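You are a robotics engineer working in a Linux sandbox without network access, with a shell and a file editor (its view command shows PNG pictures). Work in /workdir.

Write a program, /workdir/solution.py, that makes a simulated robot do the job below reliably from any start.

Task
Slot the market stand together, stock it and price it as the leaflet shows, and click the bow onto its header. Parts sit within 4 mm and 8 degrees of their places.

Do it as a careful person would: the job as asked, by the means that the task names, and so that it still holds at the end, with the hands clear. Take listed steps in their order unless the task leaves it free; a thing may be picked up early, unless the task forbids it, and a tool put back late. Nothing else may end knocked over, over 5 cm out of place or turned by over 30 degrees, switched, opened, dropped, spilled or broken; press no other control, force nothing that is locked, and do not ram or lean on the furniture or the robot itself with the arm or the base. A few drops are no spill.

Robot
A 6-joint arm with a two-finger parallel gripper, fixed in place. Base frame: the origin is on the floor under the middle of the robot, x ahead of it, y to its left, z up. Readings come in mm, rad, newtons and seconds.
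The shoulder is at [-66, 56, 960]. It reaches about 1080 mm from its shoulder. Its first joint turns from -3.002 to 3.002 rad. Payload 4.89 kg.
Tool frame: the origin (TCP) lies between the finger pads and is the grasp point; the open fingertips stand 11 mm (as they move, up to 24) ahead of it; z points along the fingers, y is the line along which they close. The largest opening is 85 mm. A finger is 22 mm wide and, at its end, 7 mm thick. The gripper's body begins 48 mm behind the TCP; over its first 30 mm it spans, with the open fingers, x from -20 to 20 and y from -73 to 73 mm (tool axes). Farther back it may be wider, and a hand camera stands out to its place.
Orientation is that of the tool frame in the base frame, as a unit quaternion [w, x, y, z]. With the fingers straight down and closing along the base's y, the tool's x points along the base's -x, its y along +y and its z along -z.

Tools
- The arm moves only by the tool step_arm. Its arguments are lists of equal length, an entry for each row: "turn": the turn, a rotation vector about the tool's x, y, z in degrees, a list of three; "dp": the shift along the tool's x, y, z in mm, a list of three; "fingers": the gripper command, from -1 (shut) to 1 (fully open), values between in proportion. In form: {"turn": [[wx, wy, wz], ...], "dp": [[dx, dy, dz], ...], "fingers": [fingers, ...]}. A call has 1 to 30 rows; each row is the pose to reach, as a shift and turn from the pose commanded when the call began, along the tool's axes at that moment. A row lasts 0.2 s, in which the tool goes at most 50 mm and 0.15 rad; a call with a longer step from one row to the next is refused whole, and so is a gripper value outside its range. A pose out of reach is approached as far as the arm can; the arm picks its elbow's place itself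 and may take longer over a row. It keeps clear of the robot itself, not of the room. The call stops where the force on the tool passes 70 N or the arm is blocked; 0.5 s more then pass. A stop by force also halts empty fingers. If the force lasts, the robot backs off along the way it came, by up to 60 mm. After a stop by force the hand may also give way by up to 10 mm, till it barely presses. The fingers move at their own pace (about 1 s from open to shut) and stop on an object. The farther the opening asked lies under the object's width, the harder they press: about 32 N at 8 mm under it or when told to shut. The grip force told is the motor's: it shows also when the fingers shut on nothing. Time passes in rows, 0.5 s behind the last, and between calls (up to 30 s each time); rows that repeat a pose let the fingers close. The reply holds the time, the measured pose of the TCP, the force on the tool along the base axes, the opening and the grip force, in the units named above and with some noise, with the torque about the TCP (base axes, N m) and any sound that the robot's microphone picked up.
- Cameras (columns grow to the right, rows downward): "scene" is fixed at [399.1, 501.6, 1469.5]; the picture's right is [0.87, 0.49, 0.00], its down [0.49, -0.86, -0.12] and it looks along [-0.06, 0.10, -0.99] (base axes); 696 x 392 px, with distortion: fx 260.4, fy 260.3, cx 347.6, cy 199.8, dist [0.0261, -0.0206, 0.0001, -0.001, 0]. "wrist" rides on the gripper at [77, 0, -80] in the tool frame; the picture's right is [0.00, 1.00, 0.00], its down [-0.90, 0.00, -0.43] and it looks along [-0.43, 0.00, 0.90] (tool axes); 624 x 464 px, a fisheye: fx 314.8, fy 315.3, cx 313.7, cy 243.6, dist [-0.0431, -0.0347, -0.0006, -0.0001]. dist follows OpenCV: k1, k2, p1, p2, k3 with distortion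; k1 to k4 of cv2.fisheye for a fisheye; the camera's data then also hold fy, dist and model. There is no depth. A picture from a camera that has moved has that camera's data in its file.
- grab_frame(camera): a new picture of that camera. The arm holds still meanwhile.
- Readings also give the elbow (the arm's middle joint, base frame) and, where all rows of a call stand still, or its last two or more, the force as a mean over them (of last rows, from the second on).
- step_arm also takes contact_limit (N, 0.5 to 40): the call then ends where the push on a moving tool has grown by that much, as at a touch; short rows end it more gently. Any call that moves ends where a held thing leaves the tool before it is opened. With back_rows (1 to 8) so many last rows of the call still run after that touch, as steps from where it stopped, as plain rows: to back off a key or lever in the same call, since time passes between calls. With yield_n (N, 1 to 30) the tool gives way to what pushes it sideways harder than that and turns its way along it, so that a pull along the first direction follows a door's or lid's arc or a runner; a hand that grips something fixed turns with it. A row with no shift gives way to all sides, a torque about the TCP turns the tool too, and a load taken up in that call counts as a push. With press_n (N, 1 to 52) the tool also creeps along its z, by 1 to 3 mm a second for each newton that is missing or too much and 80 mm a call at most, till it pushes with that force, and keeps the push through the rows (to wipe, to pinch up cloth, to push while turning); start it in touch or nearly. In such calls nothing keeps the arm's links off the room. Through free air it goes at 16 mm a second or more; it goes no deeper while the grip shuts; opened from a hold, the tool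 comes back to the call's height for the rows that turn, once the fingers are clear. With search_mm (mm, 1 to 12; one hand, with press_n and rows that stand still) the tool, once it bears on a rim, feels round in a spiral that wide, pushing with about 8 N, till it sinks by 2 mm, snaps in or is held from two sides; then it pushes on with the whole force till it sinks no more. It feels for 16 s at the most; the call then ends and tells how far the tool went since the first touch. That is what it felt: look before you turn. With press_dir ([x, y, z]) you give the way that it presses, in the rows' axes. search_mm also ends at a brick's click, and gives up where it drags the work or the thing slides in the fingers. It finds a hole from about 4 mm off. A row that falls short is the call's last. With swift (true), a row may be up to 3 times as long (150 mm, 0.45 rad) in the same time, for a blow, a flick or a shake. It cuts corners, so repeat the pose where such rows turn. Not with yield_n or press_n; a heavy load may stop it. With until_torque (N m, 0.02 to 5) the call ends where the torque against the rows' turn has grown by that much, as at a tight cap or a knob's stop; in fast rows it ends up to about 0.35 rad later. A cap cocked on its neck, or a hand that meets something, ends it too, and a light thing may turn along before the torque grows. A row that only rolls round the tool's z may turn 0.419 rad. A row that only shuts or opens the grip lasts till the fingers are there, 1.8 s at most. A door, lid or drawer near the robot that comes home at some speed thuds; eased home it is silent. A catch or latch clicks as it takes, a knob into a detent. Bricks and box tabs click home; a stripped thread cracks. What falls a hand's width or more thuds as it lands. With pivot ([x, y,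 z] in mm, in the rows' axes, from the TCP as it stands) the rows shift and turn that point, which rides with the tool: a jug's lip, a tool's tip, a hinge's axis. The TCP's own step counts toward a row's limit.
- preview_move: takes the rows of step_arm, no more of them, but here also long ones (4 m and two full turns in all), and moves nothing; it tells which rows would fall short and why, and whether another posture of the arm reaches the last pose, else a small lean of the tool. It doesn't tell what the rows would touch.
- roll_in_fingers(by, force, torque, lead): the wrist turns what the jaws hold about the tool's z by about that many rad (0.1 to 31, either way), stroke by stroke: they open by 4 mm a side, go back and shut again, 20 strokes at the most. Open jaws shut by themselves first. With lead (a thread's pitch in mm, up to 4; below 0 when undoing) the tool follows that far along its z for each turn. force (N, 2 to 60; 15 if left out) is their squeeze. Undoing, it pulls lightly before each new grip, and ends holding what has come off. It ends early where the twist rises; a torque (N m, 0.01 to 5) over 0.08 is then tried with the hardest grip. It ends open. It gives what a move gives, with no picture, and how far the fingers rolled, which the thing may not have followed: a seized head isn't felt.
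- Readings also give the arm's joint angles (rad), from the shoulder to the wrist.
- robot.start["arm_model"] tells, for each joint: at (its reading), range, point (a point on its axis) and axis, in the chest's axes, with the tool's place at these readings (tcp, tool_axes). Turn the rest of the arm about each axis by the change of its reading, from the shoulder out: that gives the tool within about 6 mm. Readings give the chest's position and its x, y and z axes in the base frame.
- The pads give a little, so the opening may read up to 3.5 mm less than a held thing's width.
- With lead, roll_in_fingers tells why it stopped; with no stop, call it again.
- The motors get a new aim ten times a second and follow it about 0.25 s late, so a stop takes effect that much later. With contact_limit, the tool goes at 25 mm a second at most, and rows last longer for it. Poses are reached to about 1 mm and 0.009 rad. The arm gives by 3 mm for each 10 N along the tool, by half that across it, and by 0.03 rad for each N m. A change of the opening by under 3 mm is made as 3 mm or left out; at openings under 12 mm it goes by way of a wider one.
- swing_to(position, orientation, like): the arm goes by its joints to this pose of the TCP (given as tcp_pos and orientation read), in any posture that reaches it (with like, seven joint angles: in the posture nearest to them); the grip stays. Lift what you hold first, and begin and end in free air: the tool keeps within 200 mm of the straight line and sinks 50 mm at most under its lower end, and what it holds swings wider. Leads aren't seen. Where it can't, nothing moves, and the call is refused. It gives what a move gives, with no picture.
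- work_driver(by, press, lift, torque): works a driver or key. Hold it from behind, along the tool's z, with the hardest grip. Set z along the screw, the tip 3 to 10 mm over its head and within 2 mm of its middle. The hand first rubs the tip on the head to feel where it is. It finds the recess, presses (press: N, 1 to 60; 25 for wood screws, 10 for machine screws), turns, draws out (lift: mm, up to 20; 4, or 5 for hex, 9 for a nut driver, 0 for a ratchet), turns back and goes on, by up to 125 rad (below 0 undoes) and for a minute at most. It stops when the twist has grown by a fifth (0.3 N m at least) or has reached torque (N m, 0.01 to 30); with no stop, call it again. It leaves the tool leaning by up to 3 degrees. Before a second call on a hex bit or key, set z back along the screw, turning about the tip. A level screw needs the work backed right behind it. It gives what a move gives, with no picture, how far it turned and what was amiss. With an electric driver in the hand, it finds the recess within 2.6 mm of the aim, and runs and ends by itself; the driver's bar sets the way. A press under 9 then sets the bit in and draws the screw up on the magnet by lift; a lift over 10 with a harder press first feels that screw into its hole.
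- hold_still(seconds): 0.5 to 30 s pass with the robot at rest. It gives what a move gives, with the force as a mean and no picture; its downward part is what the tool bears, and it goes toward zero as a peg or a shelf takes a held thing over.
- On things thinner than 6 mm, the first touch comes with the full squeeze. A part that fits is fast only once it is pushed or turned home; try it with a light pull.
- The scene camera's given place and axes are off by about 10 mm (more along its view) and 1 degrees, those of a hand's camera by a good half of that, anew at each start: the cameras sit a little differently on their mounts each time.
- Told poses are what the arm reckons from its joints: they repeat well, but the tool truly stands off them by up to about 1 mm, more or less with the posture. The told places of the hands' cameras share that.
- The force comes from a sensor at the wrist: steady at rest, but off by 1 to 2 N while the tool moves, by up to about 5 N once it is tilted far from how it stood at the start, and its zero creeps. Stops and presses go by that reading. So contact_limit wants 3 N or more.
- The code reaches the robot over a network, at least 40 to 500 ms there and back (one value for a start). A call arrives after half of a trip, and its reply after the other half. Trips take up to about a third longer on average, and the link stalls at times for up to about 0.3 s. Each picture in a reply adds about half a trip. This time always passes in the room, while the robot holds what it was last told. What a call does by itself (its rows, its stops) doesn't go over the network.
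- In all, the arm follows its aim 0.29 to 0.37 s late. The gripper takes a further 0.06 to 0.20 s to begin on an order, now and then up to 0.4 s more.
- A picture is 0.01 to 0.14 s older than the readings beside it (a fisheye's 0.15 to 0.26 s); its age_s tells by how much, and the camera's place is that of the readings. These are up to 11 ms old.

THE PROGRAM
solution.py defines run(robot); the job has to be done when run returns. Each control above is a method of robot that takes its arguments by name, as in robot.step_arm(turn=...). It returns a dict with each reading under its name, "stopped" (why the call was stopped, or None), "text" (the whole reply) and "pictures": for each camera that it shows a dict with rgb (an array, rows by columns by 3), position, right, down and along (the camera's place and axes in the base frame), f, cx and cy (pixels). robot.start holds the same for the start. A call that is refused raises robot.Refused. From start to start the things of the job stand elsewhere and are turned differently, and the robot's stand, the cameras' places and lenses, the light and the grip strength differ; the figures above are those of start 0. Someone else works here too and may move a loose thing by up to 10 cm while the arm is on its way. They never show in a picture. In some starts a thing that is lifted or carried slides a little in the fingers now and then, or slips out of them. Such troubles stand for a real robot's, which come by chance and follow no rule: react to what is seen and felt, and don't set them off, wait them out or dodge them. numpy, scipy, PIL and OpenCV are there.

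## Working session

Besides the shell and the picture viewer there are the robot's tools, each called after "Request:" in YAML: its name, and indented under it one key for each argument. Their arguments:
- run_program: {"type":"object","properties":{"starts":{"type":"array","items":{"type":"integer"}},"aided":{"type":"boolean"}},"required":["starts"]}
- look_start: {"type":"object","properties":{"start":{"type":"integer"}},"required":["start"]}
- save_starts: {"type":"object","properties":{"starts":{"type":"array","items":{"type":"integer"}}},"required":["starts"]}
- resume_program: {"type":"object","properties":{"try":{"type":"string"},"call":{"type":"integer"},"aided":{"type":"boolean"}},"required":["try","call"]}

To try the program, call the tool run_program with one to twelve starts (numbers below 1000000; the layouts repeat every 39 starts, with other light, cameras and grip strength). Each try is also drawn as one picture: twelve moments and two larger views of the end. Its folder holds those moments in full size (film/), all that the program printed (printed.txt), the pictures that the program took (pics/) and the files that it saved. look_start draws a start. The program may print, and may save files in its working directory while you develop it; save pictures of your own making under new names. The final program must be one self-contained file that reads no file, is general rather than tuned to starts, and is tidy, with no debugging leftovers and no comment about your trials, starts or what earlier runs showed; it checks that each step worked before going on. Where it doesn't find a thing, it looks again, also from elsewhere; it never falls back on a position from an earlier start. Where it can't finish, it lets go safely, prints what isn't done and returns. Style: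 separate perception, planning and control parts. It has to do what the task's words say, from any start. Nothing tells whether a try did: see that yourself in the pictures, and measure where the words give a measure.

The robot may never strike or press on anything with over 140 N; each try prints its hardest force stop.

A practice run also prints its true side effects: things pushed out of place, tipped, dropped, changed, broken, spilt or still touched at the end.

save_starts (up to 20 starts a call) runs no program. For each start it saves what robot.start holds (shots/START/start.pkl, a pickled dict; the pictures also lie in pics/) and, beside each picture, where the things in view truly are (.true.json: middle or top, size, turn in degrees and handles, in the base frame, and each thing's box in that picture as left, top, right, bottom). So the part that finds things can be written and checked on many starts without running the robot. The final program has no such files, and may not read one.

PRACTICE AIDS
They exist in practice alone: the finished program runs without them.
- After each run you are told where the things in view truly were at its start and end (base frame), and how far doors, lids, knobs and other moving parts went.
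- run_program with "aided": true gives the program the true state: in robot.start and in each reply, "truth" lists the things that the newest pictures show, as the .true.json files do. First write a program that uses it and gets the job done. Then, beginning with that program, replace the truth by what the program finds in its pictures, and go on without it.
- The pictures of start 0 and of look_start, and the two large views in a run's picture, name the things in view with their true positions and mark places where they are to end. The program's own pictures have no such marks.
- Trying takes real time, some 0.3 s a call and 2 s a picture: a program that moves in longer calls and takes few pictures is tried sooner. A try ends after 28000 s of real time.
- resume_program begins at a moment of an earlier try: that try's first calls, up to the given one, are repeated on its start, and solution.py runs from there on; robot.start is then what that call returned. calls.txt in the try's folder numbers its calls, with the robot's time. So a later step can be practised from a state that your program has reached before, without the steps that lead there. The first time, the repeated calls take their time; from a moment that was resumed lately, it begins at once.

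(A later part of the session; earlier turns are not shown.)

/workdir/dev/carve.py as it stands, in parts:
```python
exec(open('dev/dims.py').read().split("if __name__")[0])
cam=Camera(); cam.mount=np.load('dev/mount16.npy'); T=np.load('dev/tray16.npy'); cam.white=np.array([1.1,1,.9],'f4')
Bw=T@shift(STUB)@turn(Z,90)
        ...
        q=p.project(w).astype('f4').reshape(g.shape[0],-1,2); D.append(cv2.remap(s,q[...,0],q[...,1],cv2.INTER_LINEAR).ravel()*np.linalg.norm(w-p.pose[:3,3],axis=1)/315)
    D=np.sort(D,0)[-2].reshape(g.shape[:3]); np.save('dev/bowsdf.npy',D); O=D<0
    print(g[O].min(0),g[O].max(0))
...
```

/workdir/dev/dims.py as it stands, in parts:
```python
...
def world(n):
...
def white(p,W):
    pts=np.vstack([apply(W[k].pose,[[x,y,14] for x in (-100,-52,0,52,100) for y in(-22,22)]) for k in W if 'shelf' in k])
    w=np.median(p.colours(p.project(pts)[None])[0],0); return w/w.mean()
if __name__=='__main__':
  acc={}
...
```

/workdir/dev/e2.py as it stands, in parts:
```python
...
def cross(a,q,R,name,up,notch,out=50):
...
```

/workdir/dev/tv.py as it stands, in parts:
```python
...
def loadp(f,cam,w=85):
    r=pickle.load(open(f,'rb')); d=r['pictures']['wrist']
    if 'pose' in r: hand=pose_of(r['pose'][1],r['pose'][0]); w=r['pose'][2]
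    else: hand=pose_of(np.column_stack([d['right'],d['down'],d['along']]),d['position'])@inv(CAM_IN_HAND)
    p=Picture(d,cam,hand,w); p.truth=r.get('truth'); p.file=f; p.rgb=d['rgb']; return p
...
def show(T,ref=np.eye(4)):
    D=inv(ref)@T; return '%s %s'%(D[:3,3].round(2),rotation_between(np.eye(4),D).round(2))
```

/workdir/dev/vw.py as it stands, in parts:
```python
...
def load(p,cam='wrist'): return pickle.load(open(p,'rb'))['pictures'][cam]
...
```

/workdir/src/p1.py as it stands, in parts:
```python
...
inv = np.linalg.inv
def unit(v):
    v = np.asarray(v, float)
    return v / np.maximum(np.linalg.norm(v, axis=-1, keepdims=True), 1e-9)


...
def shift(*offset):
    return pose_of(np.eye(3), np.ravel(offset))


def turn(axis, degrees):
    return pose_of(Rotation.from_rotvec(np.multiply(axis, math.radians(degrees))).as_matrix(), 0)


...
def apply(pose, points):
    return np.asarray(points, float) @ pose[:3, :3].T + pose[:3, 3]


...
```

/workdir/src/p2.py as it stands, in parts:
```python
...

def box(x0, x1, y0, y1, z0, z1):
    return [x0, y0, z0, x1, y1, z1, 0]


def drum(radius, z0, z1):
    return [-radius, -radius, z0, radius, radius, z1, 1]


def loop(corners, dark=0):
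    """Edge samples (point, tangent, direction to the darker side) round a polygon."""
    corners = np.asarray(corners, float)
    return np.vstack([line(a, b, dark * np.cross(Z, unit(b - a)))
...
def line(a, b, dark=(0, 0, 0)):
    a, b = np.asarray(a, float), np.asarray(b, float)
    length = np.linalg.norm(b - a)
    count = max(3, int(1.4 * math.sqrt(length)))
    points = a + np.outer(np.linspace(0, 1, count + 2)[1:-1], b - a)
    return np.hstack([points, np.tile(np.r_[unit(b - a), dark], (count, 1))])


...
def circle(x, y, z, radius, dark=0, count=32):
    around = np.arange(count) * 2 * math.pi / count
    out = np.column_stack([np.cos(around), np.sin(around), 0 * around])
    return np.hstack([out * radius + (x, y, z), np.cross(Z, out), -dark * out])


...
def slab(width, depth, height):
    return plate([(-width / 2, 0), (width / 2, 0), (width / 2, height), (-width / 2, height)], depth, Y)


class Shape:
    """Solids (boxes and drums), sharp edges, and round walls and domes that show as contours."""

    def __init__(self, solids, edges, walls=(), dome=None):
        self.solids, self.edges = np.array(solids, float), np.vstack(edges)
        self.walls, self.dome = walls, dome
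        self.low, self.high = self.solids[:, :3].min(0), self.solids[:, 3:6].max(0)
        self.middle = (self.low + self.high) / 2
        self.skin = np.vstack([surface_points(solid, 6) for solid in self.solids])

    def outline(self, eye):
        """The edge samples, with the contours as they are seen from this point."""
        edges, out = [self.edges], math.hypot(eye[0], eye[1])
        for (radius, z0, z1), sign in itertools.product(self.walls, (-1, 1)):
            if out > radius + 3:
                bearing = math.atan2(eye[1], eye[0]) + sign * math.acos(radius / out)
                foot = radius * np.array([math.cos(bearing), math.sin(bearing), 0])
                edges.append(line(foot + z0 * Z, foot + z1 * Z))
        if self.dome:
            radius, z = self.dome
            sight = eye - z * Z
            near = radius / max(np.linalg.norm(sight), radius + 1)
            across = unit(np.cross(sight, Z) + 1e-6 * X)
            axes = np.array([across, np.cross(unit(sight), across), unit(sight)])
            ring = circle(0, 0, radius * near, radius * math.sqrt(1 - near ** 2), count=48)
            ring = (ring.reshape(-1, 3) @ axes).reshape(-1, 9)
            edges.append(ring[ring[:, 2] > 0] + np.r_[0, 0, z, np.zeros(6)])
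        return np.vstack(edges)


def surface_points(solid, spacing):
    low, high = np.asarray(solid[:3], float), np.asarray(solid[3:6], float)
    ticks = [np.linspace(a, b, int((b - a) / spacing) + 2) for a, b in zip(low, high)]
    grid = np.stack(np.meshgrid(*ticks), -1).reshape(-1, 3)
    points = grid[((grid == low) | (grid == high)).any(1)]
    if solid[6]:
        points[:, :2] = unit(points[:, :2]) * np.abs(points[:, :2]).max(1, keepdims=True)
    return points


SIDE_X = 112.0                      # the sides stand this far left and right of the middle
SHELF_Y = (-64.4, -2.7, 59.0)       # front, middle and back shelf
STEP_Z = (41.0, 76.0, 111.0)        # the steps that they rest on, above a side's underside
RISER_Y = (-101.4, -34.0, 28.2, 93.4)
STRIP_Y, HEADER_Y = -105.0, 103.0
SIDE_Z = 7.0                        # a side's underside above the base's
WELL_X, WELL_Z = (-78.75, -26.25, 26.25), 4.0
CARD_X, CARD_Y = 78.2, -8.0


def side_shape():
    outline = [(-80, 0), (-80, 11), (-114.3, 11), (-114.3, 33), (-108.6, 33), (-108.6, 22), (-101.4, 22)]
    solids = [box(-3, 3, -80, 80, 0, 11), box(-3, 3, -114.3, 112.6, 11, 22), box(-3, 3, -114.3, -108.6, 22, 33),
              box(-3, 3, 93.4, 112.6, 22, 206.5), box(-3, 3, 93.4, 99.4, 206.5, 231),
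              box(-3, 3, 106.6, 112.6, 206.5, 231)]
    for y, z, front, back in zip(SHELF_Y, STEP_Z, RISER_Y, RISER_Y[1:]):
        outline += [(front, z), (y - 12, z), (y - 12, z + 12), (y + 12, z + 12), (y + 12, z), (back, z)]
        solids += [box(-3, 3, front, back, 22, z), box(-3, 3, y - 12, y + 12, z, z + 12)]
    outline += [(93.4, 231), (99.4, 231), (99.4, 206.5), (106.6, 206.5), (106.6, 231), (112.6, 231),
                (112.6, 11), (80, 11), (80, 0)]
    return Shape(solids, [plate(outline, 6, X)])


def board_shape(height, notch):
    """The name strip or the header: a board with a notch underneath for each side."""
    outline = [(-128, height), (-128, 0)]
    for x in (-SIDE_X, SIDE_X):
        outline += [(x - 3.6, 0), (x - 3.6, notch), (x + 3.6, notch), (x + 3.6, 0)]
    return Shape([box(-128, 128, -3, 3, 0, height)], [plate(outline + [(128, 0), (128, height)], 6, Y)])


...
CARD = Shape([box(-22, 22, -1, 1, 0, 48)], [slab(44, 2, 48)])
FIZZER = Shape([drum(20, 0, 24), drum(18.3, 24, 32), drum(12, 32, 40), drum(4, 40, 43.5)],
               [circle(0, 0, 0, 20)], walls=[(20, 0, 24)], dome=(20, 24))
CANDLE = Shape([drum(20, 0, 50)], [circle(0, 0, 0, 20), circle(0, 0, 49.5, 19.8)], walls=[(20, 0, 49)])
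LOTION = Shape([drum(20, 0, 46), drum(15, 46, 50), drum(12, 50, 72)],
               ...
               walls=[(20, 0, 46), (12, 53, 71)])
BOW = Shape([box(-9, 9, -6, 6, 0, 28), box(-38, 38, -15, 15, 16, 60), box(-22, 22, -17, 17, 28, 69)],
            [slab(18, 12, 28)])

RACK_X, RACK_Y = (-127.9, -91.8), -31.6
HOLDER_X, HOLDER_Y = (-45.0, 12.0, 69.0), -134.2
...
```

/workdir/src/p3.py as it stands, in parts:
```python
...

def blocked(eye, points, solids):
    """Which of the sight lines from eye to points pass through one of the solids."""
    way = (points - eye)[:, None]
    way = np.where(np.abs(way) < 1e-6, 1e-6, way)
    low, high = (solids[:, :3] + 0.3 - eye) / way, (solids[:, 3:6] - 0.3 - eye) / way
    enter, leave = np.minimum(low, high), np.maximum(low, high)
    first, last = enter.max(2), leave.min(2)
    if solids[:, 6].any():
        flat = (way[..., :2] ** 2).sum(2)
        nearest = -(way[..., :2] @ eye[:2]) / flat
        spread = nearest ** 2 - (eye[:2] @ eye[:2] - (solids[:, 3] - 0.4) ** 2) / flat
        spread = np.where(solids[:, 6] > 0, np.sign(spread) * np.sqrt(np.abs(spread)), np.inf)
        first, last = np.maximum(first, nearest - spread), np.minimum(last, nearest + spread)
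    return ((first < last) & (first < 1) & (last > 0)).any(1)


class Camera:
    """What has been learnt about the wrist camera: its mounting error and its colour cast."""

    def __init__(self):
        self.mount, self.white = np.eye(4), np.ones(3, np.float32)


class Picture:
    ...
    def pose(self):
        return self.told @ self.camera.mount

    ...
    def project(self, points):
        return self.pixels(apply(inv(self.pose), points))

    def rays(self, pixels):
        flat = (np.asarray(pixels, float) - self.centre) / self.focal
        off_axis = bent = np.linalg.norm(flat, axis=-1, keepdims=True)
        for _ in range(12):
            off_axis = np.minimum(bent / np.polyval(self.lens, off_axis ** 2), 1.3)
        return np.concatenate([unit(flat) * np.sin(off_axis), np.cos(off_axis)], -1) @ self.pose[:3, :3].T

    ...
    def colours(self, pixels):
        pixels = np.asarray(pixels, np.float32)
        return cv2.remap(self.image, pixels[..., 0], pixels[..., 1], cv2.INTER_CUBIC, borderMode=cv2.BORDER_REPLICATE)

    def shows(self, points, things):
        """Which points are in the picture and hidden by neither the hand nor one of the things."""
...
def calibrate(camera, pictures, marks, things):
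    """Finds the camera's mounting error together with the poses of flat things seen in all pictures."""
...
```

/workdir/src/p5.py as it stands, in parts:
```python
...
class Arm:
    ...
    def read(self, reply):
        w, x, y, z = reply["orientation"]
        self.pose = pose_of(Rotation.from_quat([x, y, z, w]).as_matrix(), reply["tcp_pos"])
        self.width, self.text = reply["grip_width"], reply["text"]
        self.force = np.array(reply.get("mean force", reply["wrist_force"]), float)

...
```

View /workdir/view/m.png

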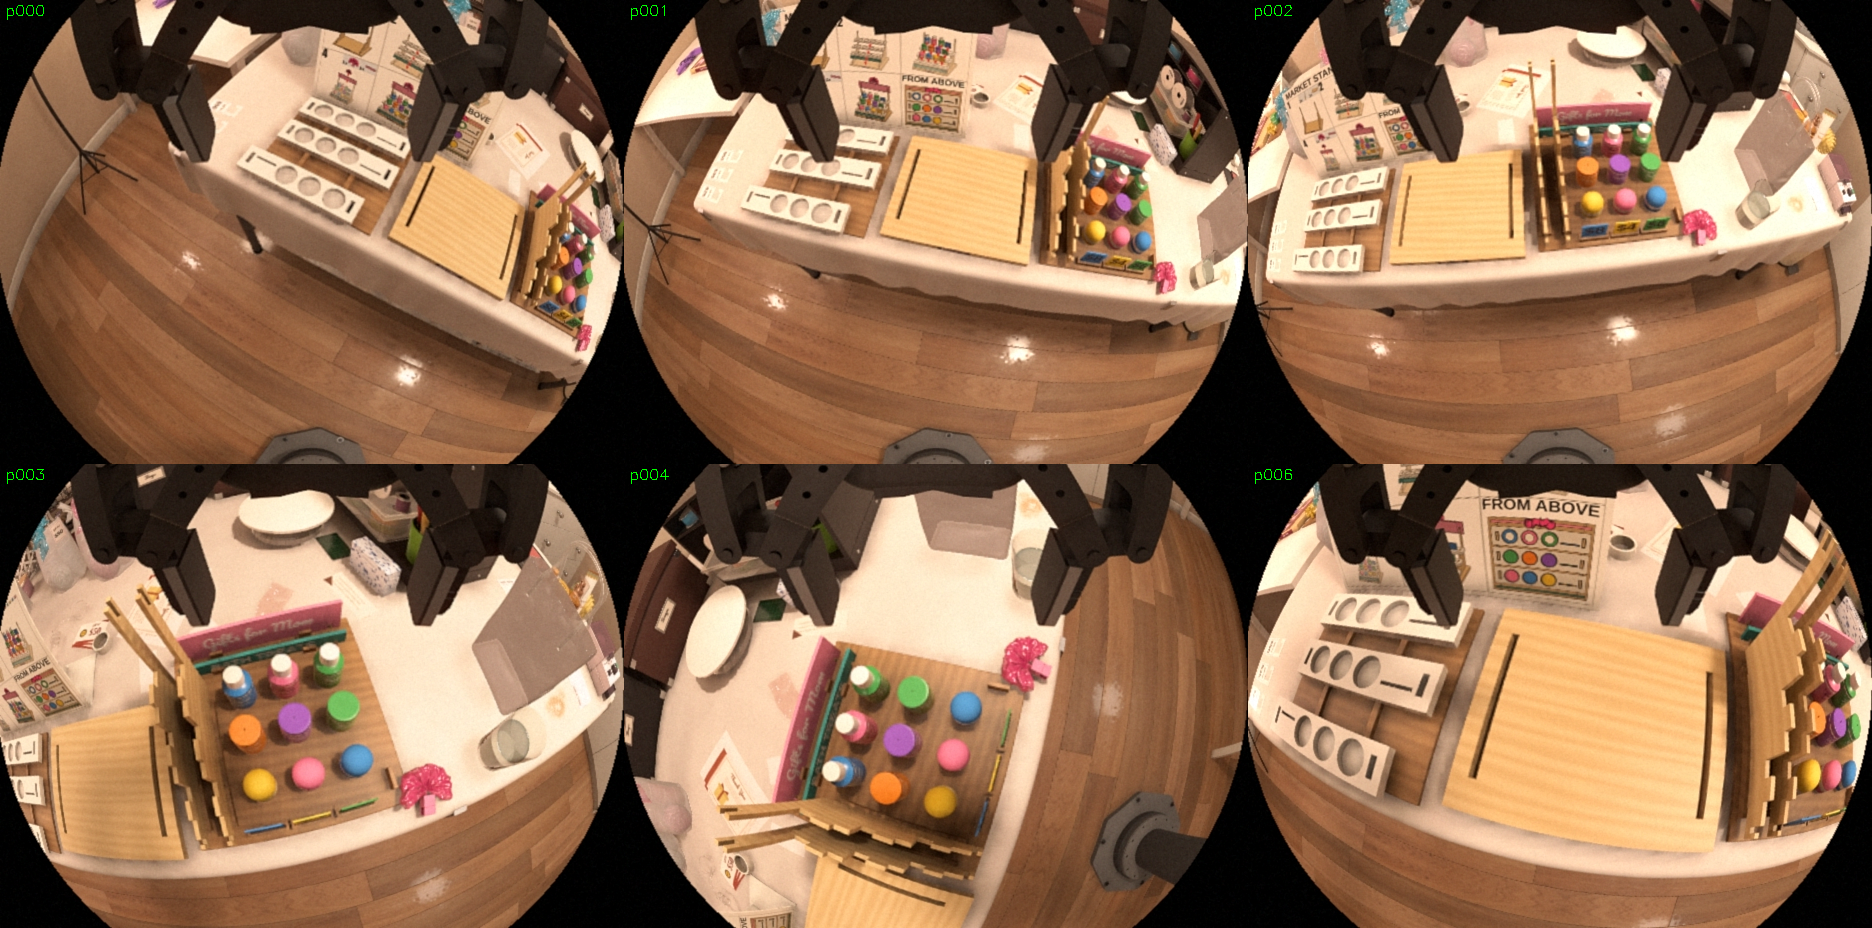

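View /workdir/view/m2.png

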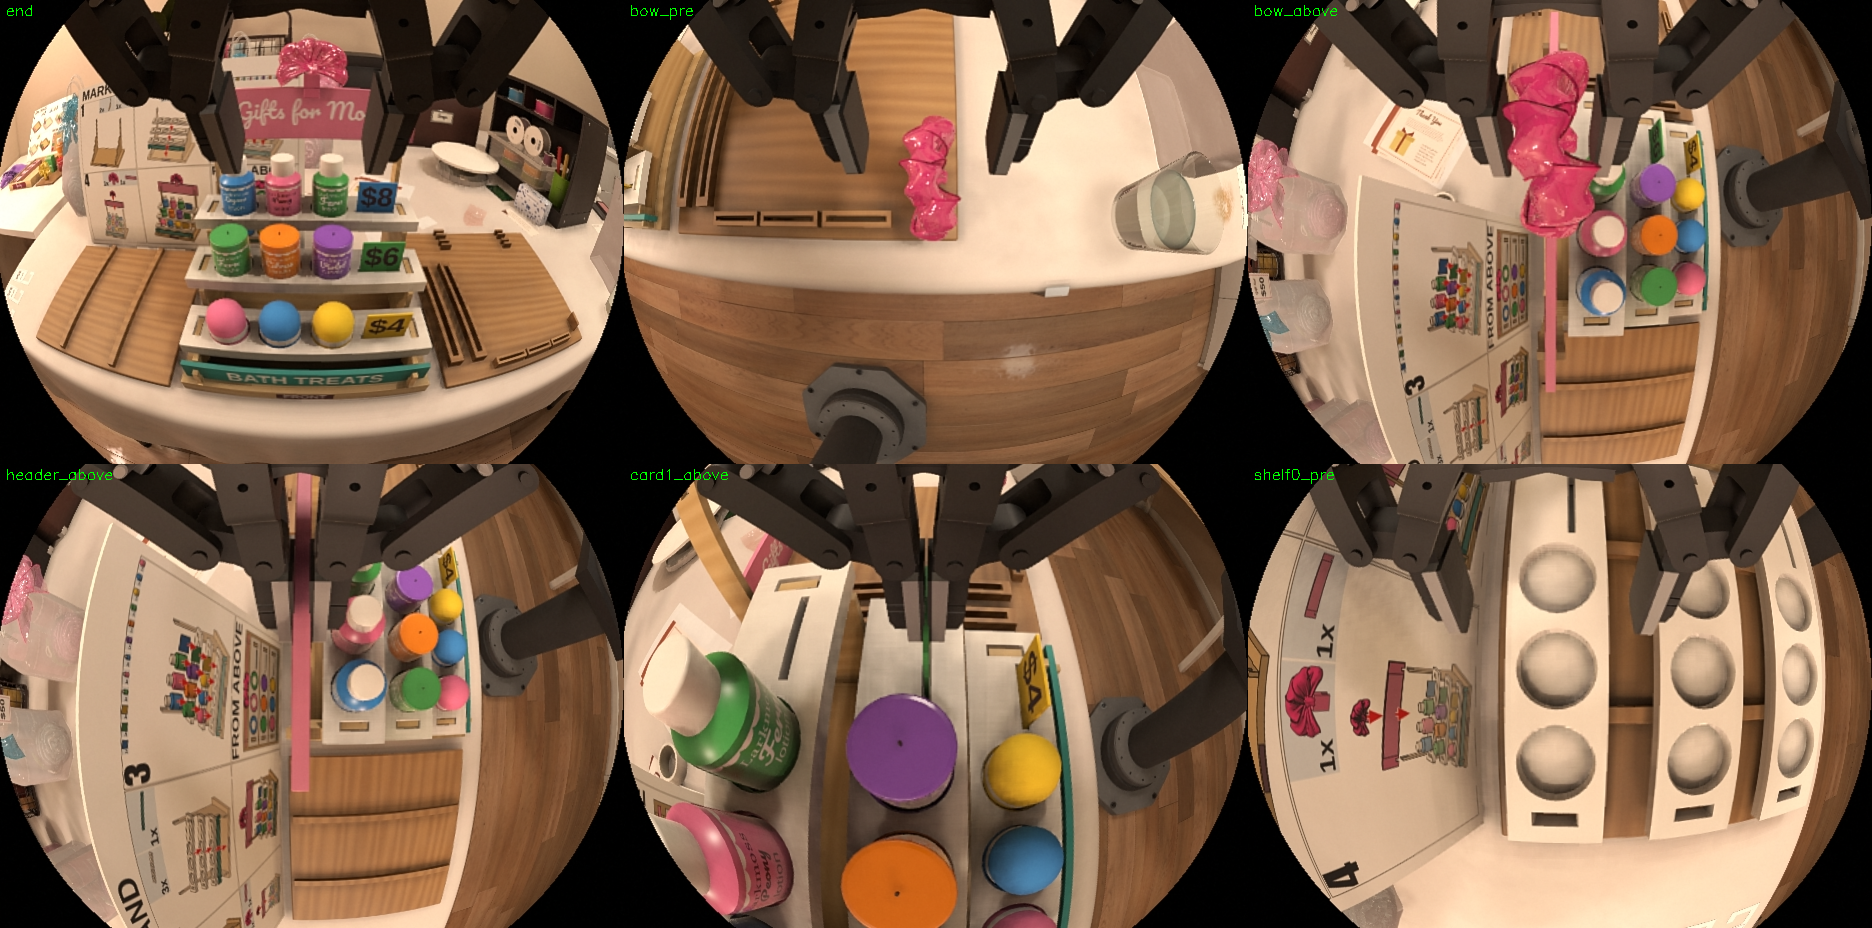

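```bash
cd /workdir && cat > dev/balls.py <<'E'
exec(open('dev/carve.py').read().split("if __name__")[0])
from scipy.optimize import least_squares
D=np.load('dev/bowsdf.npy'); g=np.stack(np.meshgrid(np.arange(-45,45.1,1),np.arange(-25,25.1,1),np.arange(-2,76,1),indexing='ij'),-1)
clip=np.array([box(-9.7,9.7,-7.1,7.1,5,36)])
O=[];R=[]
for p,m in zip(P,M):
    cs,_=cv2.findContours(m,cv2.RETR_EXTERNAL,cv2.CHAIN_APPROX_NONE); c=max(cs,key=len)[:,0].astype(float)
    t=unit(np.roll(c,-3,0)-np.roll(c,3,0)); c=(c+0.5*t[:,::-1]*(-1,1))[::3]
    e=apply(inv(Bw),p.pose[:3,3]); r=p.rays(c)@Bw[:3,:3]
    ok=~blocked(e,e+r*500,clip)&p.shows(p.pose[:3,3]+p.rays(c)*200,[])
    O.append(np.tile(e,(ok.sum(),1))); R.append(r[ok])
print([ (round(math.degrees(math.atan2(o[0][1],o[0][0]))),round(math.degrees(math.asin(unit(o[0]-[0,0,45])[2])))) for o in O if len(o)])
O=np.vstack(O);R=np.vstack(R)
from scipy.ndimage import distance_transform_edt as edt
ins=(D<0)&(g[...,2]>19); E=edt(ins); pts=g[ins]; rad=E[ins]; left=np.ones(len(pts),bool); B=[]
N=int(sys.argv[1]); rng=np.random.default_rng(0); shell=rad<2.5
for k in range(N):
    c=rng.choice(np.where(rad>3)[0],600); q=pts[left&shell]
    sc=(np.linalg.norm(q[None]-pts[c][:,None],axis=2)<rad[c][:,None]+2.5).sum(1); i=c[sc.argmax()]
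    B.append(np.r_[pts[i],rad[i]]); left&=np.linalg.norm(pts-pts[i],axis=1)>rad[i]+2.5
B=np.array(B)
def res(b):
    b=b.reshape(-1,4); d=b[None,:,:3]-O[:,None]; d=np.sqrt(np.maximum((d*d).sum(2)-(d*R[:,None]).sum(2)**2,1e-6))-b[:,3]
    return d
def f(b): 
    r=res(b).min(1); return np.r_[r,0.15*(b-B.ravel())]
s=least_squares(f,B.ravel(),loss='soft_l1',f_scale=.7,max_nfev=40); b=s.x.reshape(-1,4); r=res(s.x).min(1)
print(len(r),np.percentile(abs(r),[50,80,95]))
b[:,2]-=8.3; b=b[np.argsort(b[:,0])]; np.save('dev/balls.npy',b); print([tuple(int(round(v)) for v in x) for x in b]); print((b[:,:3]-b[:,3:]).min(0),(b[:,:3]+b[:,3:]).max(0))
b=b.round(); b[:,2]+=8.3; print(np.percentile(abs(res(b).min(1)),[50,80,95]))
E
python dev/balls.py 28
```

```text
Traceback (most recent call last):
  File "/workdir/dev/balls.py", line 1, in <module>
    exec(open('dev/carve.py').read().split("if __name__")[0])
    ~~~~^^^^^^^^^^^^^^^^^^^^^^^^^^^^^^^^^^^^^^^^^^^^^^^^^^^^^
  File "<string>", line 1
    exec(open('dev/dims.py').read().split("
                                          ^
SyntaxError: unterminated string literal (detected at line 1)
```

```bash
cd /workdir && sed -i '1s/.*/exec(open("dev\/carve.py").read().split("\\nif __name__")[0])/' dev/balls.py && python dev/balls.py 28
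```

```text
[(-153, 89), (-179, 69), (-179, 49), (-179, 29), (-180, 11), (161, 16), (156, 39), (136, 27), (116, 27), (96, 27), (97, 44), (127, 54), (93, 67), (170, 89), (-94, 70), (-48, 75), (-2, 70), (-138, 89), (-134, 69), (-140, 49), (-155, 27), (-150, 14), (-179, 48), (-147, 90)]
2464 [0.4  0.84 1.6 ]
[(-30, 6, 20, 6), (-29, -5, 15, 5), (-29, 3, 39, 9), (-28, -1, 29, 11), (-26, -6, 49, 9), (-23, 0, 29, 10), (-23, -3, 52, 11), (-18, -2, 50, 10), (-17, -11, 58, 5), (-15, 1, 32, 8), (-10, 4, 57, 9), (-1, 3, 50, 9), (0, 4, 60, 10), (0, 10, 29, 2), (1, 1, 45, 9), (3, -3, 31, 7), (3, -2, 22, 8), (12, 1, 48, 11), (14, 1, 55, 11), (18, 9, 55, 6), (21, 0, 33, 10), (25, -5, 51, 9), (26, 6, 25, 5), (26, -2, 44, 12), (29, 4, 36, 7), (31, -1, 27, 9), (31, -3, 25, 8), (32, 6, 20, 5)]
[-39.14 -15.97  10.83] [39.75 15.59 70.04]
[0.52 0.99 1.66]
```

```bash
cd /workdir && python - <<'E'
import re
s=open('src/p2.py').read()
s=s.replace('''def drum(radius, z0, z1):
    return [-radius, -radius, z0, radius, radius, z1, 1]
''','''def drum(radius, z0, z1):
    return [-radius, -radius, z0, radius, radius, z1, 2]


def ball(x, y, z, radius):
    return [x - radius, y - radius, z - radius, x + radius, y + radius, z + radius, 3]
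''')
s=s.replace('''def box(x0, x1, y0, y1, z0, z1):
''','''def box(x0, x1, y0, y1, z0, z1):
    """A solid is two opposite corners and the number of axes in which it is round."""
''')
a=s.index('class Shape:'); b=s.index('SIDE_X = 112.0')
s=s[:a]+'''def surface_points(solid, spacing):
    low, high, round_in = np.asarray(solid[:3], float), np.asarray(solid[3:6], float), int(solid[6])
    ticks = [np.linspace(a, b, int((b - a) / spacing) + 2) for a, b in zip(low, high)]
    grid = np.stack(np.meshgrid(*ticks), -1).reshape(-1, 3)
    points = grid[((grid == low) | (grid == high)).any(1)] - (low + high) / 2
    if round_in:
        points[:, :round_in] = unit(points[:, :round_in]) * np.abs(points[:, :round_in]).max(1, keepdims=True)
    return points + (low + high) / 2


def blocked(eye, points, solids):
    """Which of the sight lines from eye to points pass through one of the solids."""
    way = (points - eye)[:, None]
    way = np.where(np.abs(way) < 1e-6, 1e-6, way)
    low, high = (solids[:, :3] + 0.3 - eye) / way, (solids[:, 3:6] - 0.3 - eye) / way
    first, last = np.minimum(low, high).max(2), np.maximum(low, high).min(2)
    if solids[:, 6].any():
        rounded = np.arange(3) < solids[:, 6:]
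        start, way = (eye - (solids[:, :3] + solids[:, 3:6]) / 2) * rounded, way * rounded
        pace = (way ** 2).sum(2) + 1e-12
        nearest = -(way * start).sum(2) / pace
        spread = nearest ** 2 - ((start ** 2).sum(1) - ((solids[:, 3] - solids[:, 0]) / 2 - 0.4) ** 2) / pace
        spread = np.sign(spread) * np.sqrt(np.abs(spread))
        first, last = np.maximum(first, nearest - spread), np.minimum(last, nearest + spread)
    return ((first < last) & (first < 1) & (last > 0)).any(1)


class Shape:
    """Solids, their sharp edges, and the round walls and balls that show as contours."""

    def __init__(self, solids, edges, walls=()):
        self.solids, self.edges, self.walls = np.array(solids, float), np.vstack(edges), walls
        self.low, self.high = self.solids[:, :3].min(0), self.solids[:, 3:6].max(0)
        self.middle = (self.low + self.high) / 2
        self.hulls = [surface_points(solid, 6) for solid in self.solids]
        self.skin = np.vstack(self.hulls)

    def outline(self, eye):
        """The edge samples, with the contours as they are seen from this point."""
        edges, out = [self.edges], math.hypot(eye[0], eye[1])
        for (radius, z0, z1), sign in itertools.product(self.walls, (-1, 1)):
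            if out > radius + 3:
                bearing = math.atan2(eye[1], eye[0]) + sign * math.acos(radius / out)
                foot = radius * np.array([math.cos(bearing), math.sin(bearing), 0])
                edges.append(line(foot + z0 * Z, foot + z1 * Z))
        for solid in self.solids[self.solids[:, 6] == 3]:
            centre, radius = (solid[:3] + solid[3:6]) / 2, (solid[3] - solid[0]) / 2
            near, sight = radius / max(np.linalg.norm(eye - centre), radius + 1), unit(eye - centre)
            across = unit(np.cross(sight, Z) + 1e-6 * X)
            ring = circle(0, 0, radius * near, radius * math.sqrt(1 - near ** 2), count=int(2.2 * radius))
            ring = (ring.reshape(-1, 3) @ np.array([across, np.cross(sight, across), sight])).reshape(-1, 9)
            ring[:, :3] += centre
            edges.append(ring[~blocked(eye, 3 * ring[:, :3] - 2 * eye, self.solids)])
        return np.vstack(edges)


'''+s[b:]
a=s.index('FIZZER = Shape'); b=s.index('CANDLE = Shape')
s=s[:a]+'FIZZER = Shape([drum(20, 0, 24), ball(0, 0, 24, 20)], [circle(0, 0, 0, 20)], walls=[(20, 0, 24)])\n'+s[b:]
a=s.index('BOW = Shape'); b=s.index('RACK_X, RACK_Y =')
s=s[:a]+'''BOW = Shape([box(-8.8, 8.8, -6.1, 6.1, 0, 27.5)] + [ball(*lobe) for lobe in (
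    (-30, 6, 20, 6), (-29, -5, 15, 5), (-29, 3, 39, 9), (-28, -1, 29, 11), (-26, -6, 49, 9), (-23, 0, 29, 10),
    (-23, -3, 52, 11), (-18, -2, 50, 10), (-17, -11, 58, 5), (-15, 1, 32, 8), (-10, 4, 57, 9), (-1, 3, 50, 9),
    (0, 4, 60, 10), (1, 1, 43, 9), (3, -2, 31, 7), (12, 1, 48, 11), (14, 1, 55, 11), (18, 9, 55, 6), (21, 0, 33, 10),
    (25, -5, 51, 9), (26, 6, 25, 5), (26, -2, 44, 12), (29, 4, 36, 7), (31, -1, 27, 9), (32, 6, 20, 5))],
            [slab(17.6, 12.2, 27.5)])

'''+s[b:]
open('src/p2.py','w').write(s)
s=open('src/p3.py').read()
a=s.index('def blocked'); b=s.index('class Camera')
s=s[:a]+s[b:]
open('src/p3.py','w').write(s)
E
cat > dev/t2.py <<'E'
exec(open('dev/dims.py').read().split("\nif __name__")[0])
# calibrate each recorded start and save
out={}
for n in (31,22,9,28,19,26,27,34,38,29,10,3):
    cam=Camera(); P=[loadp('runs/023_start%d/p%03d.pkl'%(n,k),cam) for k in range(11)]; W=world(n); A=list(W.values())
    cam.white=white(P[9],W).astype('f4')
    marks=[W[k] for k in W if k[:4] in('base','shel')]
    s=calibrate(cam,P[3:],marks,A); print(n,round(s,2),show(cam.mount),cam.white)
    out[n]=(cam.mount,cam.white)
pickle.dump(out,open('dev/cams.pkl','wb'))
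E
python dev/t2.py
```

```text
31 0.84 [ -0.51  -2.   -11.93] [-0.18  0.56  0.01] [1.13 1.02 0.86]
22 0.81 [ 1.78 -0.21  0.29] [-0.17  0.27  0.15] [1.17 0.99 0.84]
9 0.83 [1.72 0.19 3.24] [-0.51  0.09 -0.12] [1.04 1.04 0.92]
28 0.87 [1.75 1.17 0.17] [0.16 0.04 0.07] [1.17 0.99 0.84]
19 0.87 [ 4.63 -6.1  -2.22] [-0.43 -0.64 -0.81] [1.14 1.01 0.85]
26 0.87 [-0.16  5.43  5.3 ] [ 0.44 -0.03  0.61] [1.16 0.99 0.84]
27 0.88 [-3.1  -2.14  0.22] [ 0.71 -0.2   0.14] [1.04 1.02 0.94]
34 0.86 [-5.42  1.8  12.39] [-0.14 -0.22  0.19] [1.12 0.99 0.89]
38 0.88 [-4.04  3.07 10.52] [ 0.49  0.28 -0.53] [1.13 1.01 0.86]
29 0.88 [-2.73 -3.07  8.32] [-0.27  0.32 -0.47] [1.12 1.   0.88]
10 0.85 [ 0.5   2.2  -5.04] [-0.71  0.11 -0.89] [1.09 1.02 0.89]
3 0.84 [-0.91 -2.18 -7.42] [ 0.13 -0.16 -0.14] [1.18 0.99 0.83]
```

```bash
cd /workdir && cat > dev/t3.py <<'E'
exec(open('dev/dims.py').read().split("\nif __name__")[0])
C=pickle.load(open('dev/cams.pkl','rb'))
def ortho(p,F,x0,x1,y0,y1,s=1.5):
    gx,gy=np.meshgrid(np.arange(x0,x1,1/s),np.arange(y1,y0,-1/s)); im=p.colours(p.project(apply(F,np.stack([gx,gy,0*gx],-1))))[...,::-1].clip(0,255).astype('u1').copy()
    for x in range(-1000,1000,50): cv2.putText(im,str(x),(int((x-x0)*s),12),0,.35,(255,0,0)); cv2.line(im,(int((x-x0)*s),0),(int((x-x0)*s),2000),(255,0,0),1) if x%100==0 else 0
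    for y in range(-1000,1000,50): cv2.putText(im,str(y),(0,int((y1-y)*s)),0,.35,(255,0,0)); cv2.line(im,(0,int((y1-y)*s)),(2000,int((y1-y)*s)),(255,0,0),1) if y%100==0 else 0
    return im
if __name__=='__main__':
  rows=[]
  for n in (28,27):
    cam=Camera(); cam.mount,cam.white=C[n]; P=[loadp('runs/023_start%d/p%03d.pkl'%(n,k),cam) for k in range(11)]; W=world(n)
    B=shift(W['base'].pose[:3,3])@turn(Z,-45)
    a=ortho(P[8],B@shift(0,0,8),-500,-50,-180,220,1.2); b=ortho(P[10],B@shift(0,0,0),-500,100,-180,220,1.2); c=ortho(P[10],B@shift(0,170,0)@turn(X,75),-480,120,-50,350,1.2)
    rows.append(np.hstack([a,b,c]))
  cv2.imwrite('view/m.png',np.vstack(rows))
E
python dev/t3.py
```

```text
(no output)
```

View /workdir/view/m.png

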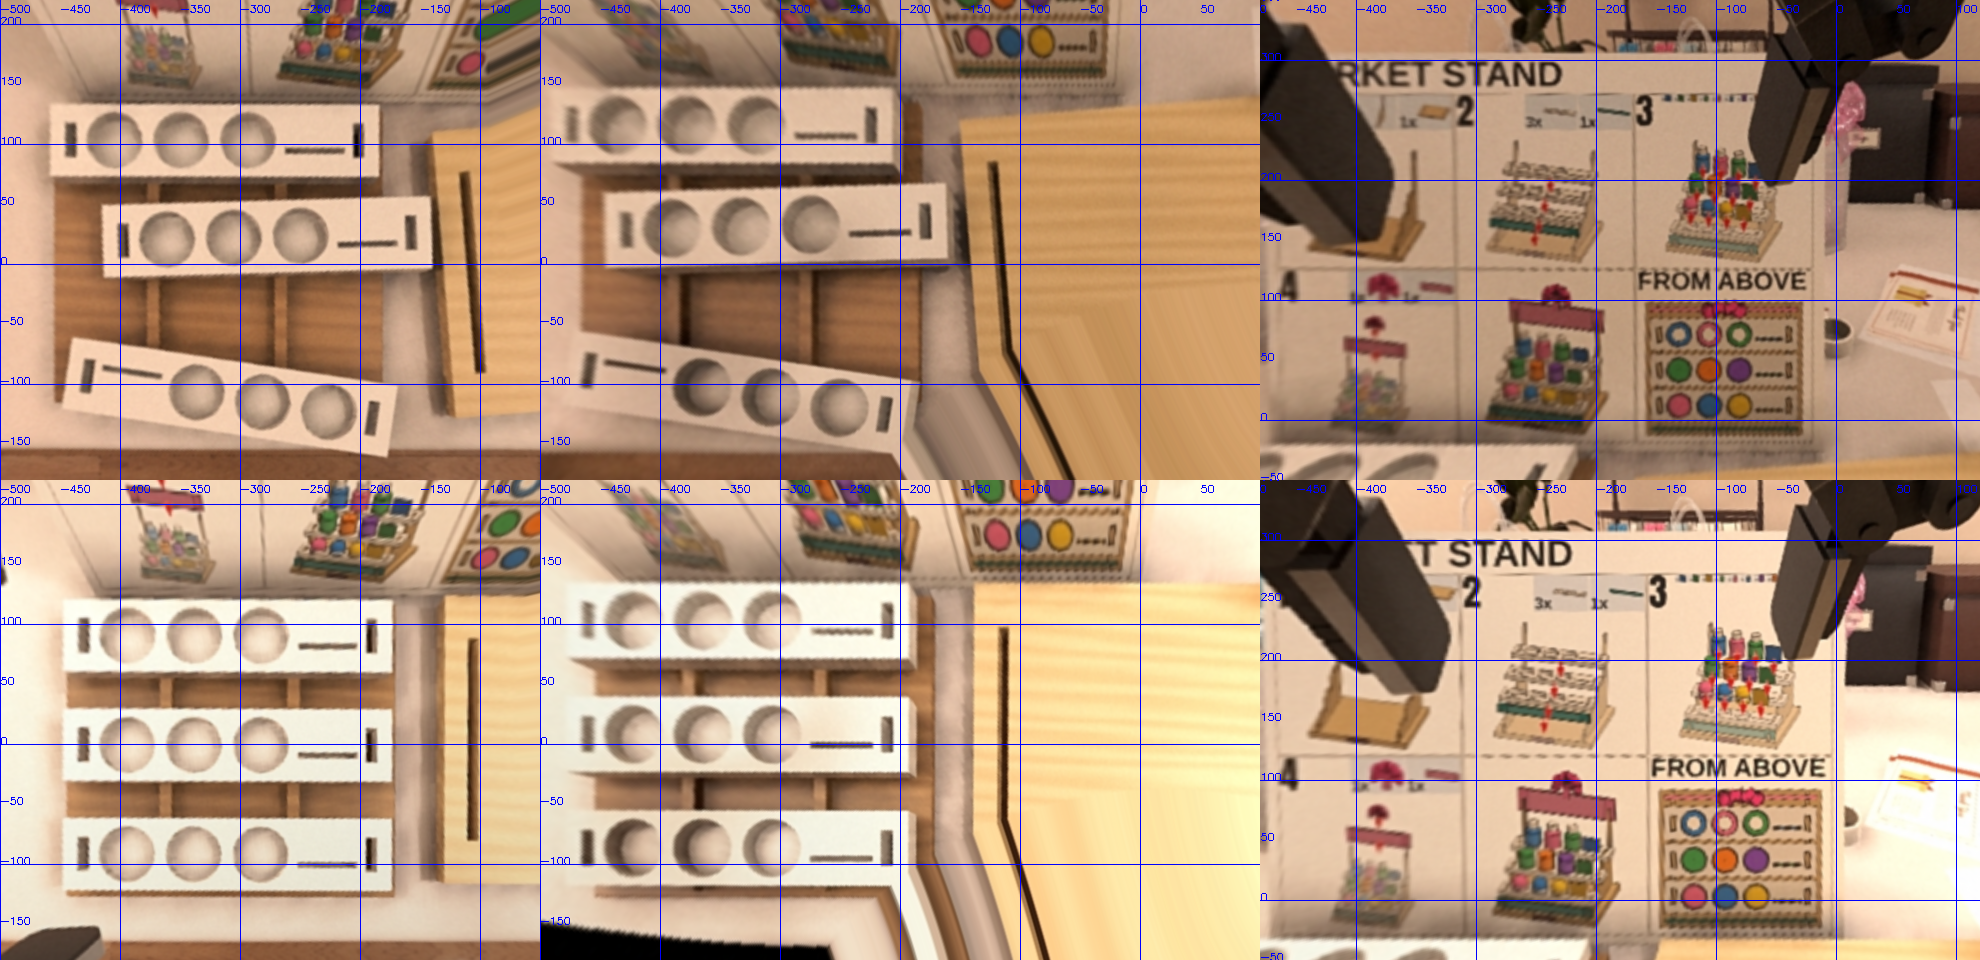

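```bash
cd /workdir && cat > dev/t4.py <<'E'
exec(open('dev/t3.py').read().split("\nif __name__")[0])
from scipy.optimize import minimize
rows=[]
for n in (28,27,31,22,9,19,26,34,38,29,10):
    cam=Camera(); cam.mount,cam.white=C[n]; P=[loadp('runs/023_start%d/p%03d.pkl'%(n,k),cam) for k in range(11)]; W=world(n)
    B=shift(W['base'].pose[:3,3])@turn(Z,-45)
    gx,gy=np.meshgrid(np.arange(-420,-40,3.),np.arange(40,270,3.)); g=np.stack([gx,gy,0*gx],-1)
    Fr=lambda a:B@shift(-230,a[0],0)@turn(Z,a[1])@shift(230,0,0)@turn(X,90-a[2])
    def cost(a):
        w=apply(Fr(a),g); I=[];K=[]
        for p in P:
            im=p.colours(p.project(w)).mean(2); im=np.log(im.clip(5)); im=cv2.GaussianBlur(im,(0,0),1)-cv2.GaussianBlur(im,(0,0),4)
            k=cv2.erode(p.shows(w[::4,::4].reshape(-1,3),[]).reshape(w[::4,::4].shape[:2]).astype('u1'),np.ones((5,5))); k=cv2.resize(k,im.shape[::-1],interpolation=0)
            I.append(im.clip(-.15,.15)*k);K.append(k)
        I=np.array(I);K=np.array(K); return -((I.sum(0)**2).sum()-(I**2).sum())/((K.sum(0)**2).sum()-K.sum())*1e3
    y=min(range(120,180,6),key=lambda y:cost([y,0,15])); r=minimize(cost,[y,0,15],method='Nelder-Mead',options=dict(initial_simplex=np.array([y,0,15])+np.vstack([np.zeros(3),np.diag([4,2,2])]),xatol=.2,fatol=.002)); 
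    sh=np.array([(inv(B)@W[k].pose)[:2,3] for k in W if 'shelf' in k])
    print(n,r.x,round(r.fun,2),'base v',round(B[:3,3]@V),'leaflet v',round(B[:3,3]@V+r.x[0]),'tray v',round(W['tray'].pose[:3,3]@V),'shelf',sh[:,1].max().round())
    if n in(28,27,22): rows.append(ortho(P[10],Fr(r.x),-480,40,-30,330,1.25))
cv2.imwrite('view/m.png',np.hstack(rows))
E
python dev/t4.py
```

```text
28 [136.52  -0.26  13.8 ] -9.43 base v 697 leaflet v 833 tray v 736 shelf 92.0
27 [125.99  -0.42  13.8 ] -9.6 base v 809 leaflet v 935 tray v 820 shelf 79.0
31 [143.72  -0.42  14.36] -8.29 base v 839 leaflet v 982 tray v 880 shelf 86.0
22 [130.64  -0.37  13.2 ] -8.6 base v 655 leaflet v 785 tray v 679 shelf 74.0
9 [143.36  -0.34  13.94] -7.72 base v 688 leaflet v 831 tray v 728 shelf 95.0
19 [140.95  -0.25  13.59] -8.59 base v 792 leaflet v 933 tray v 827 shelf 83.0
26 [133.09  -0.14  14.12] -9.22 base v 700 leaflet v 833 tray v 729 shelf 84.0
34 [121.83  -0.45  14.15] -9.65 base v 710 leaflet v 832 tray v 717 shelf 78.0
38 [133.85  -0.44  13.53] -9.61 base v 801 leaflet v 935 tray v 832 shelf 78.0
29 [129.61  -0.95  13.97] -9.76 base v 709 leaflet v 838 tray v 720 shelf 66.0
10 [145.56  -0.44  13.86] -7.83 base v 788 leaflet v 933 tray v 829 shelf -82.0
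```

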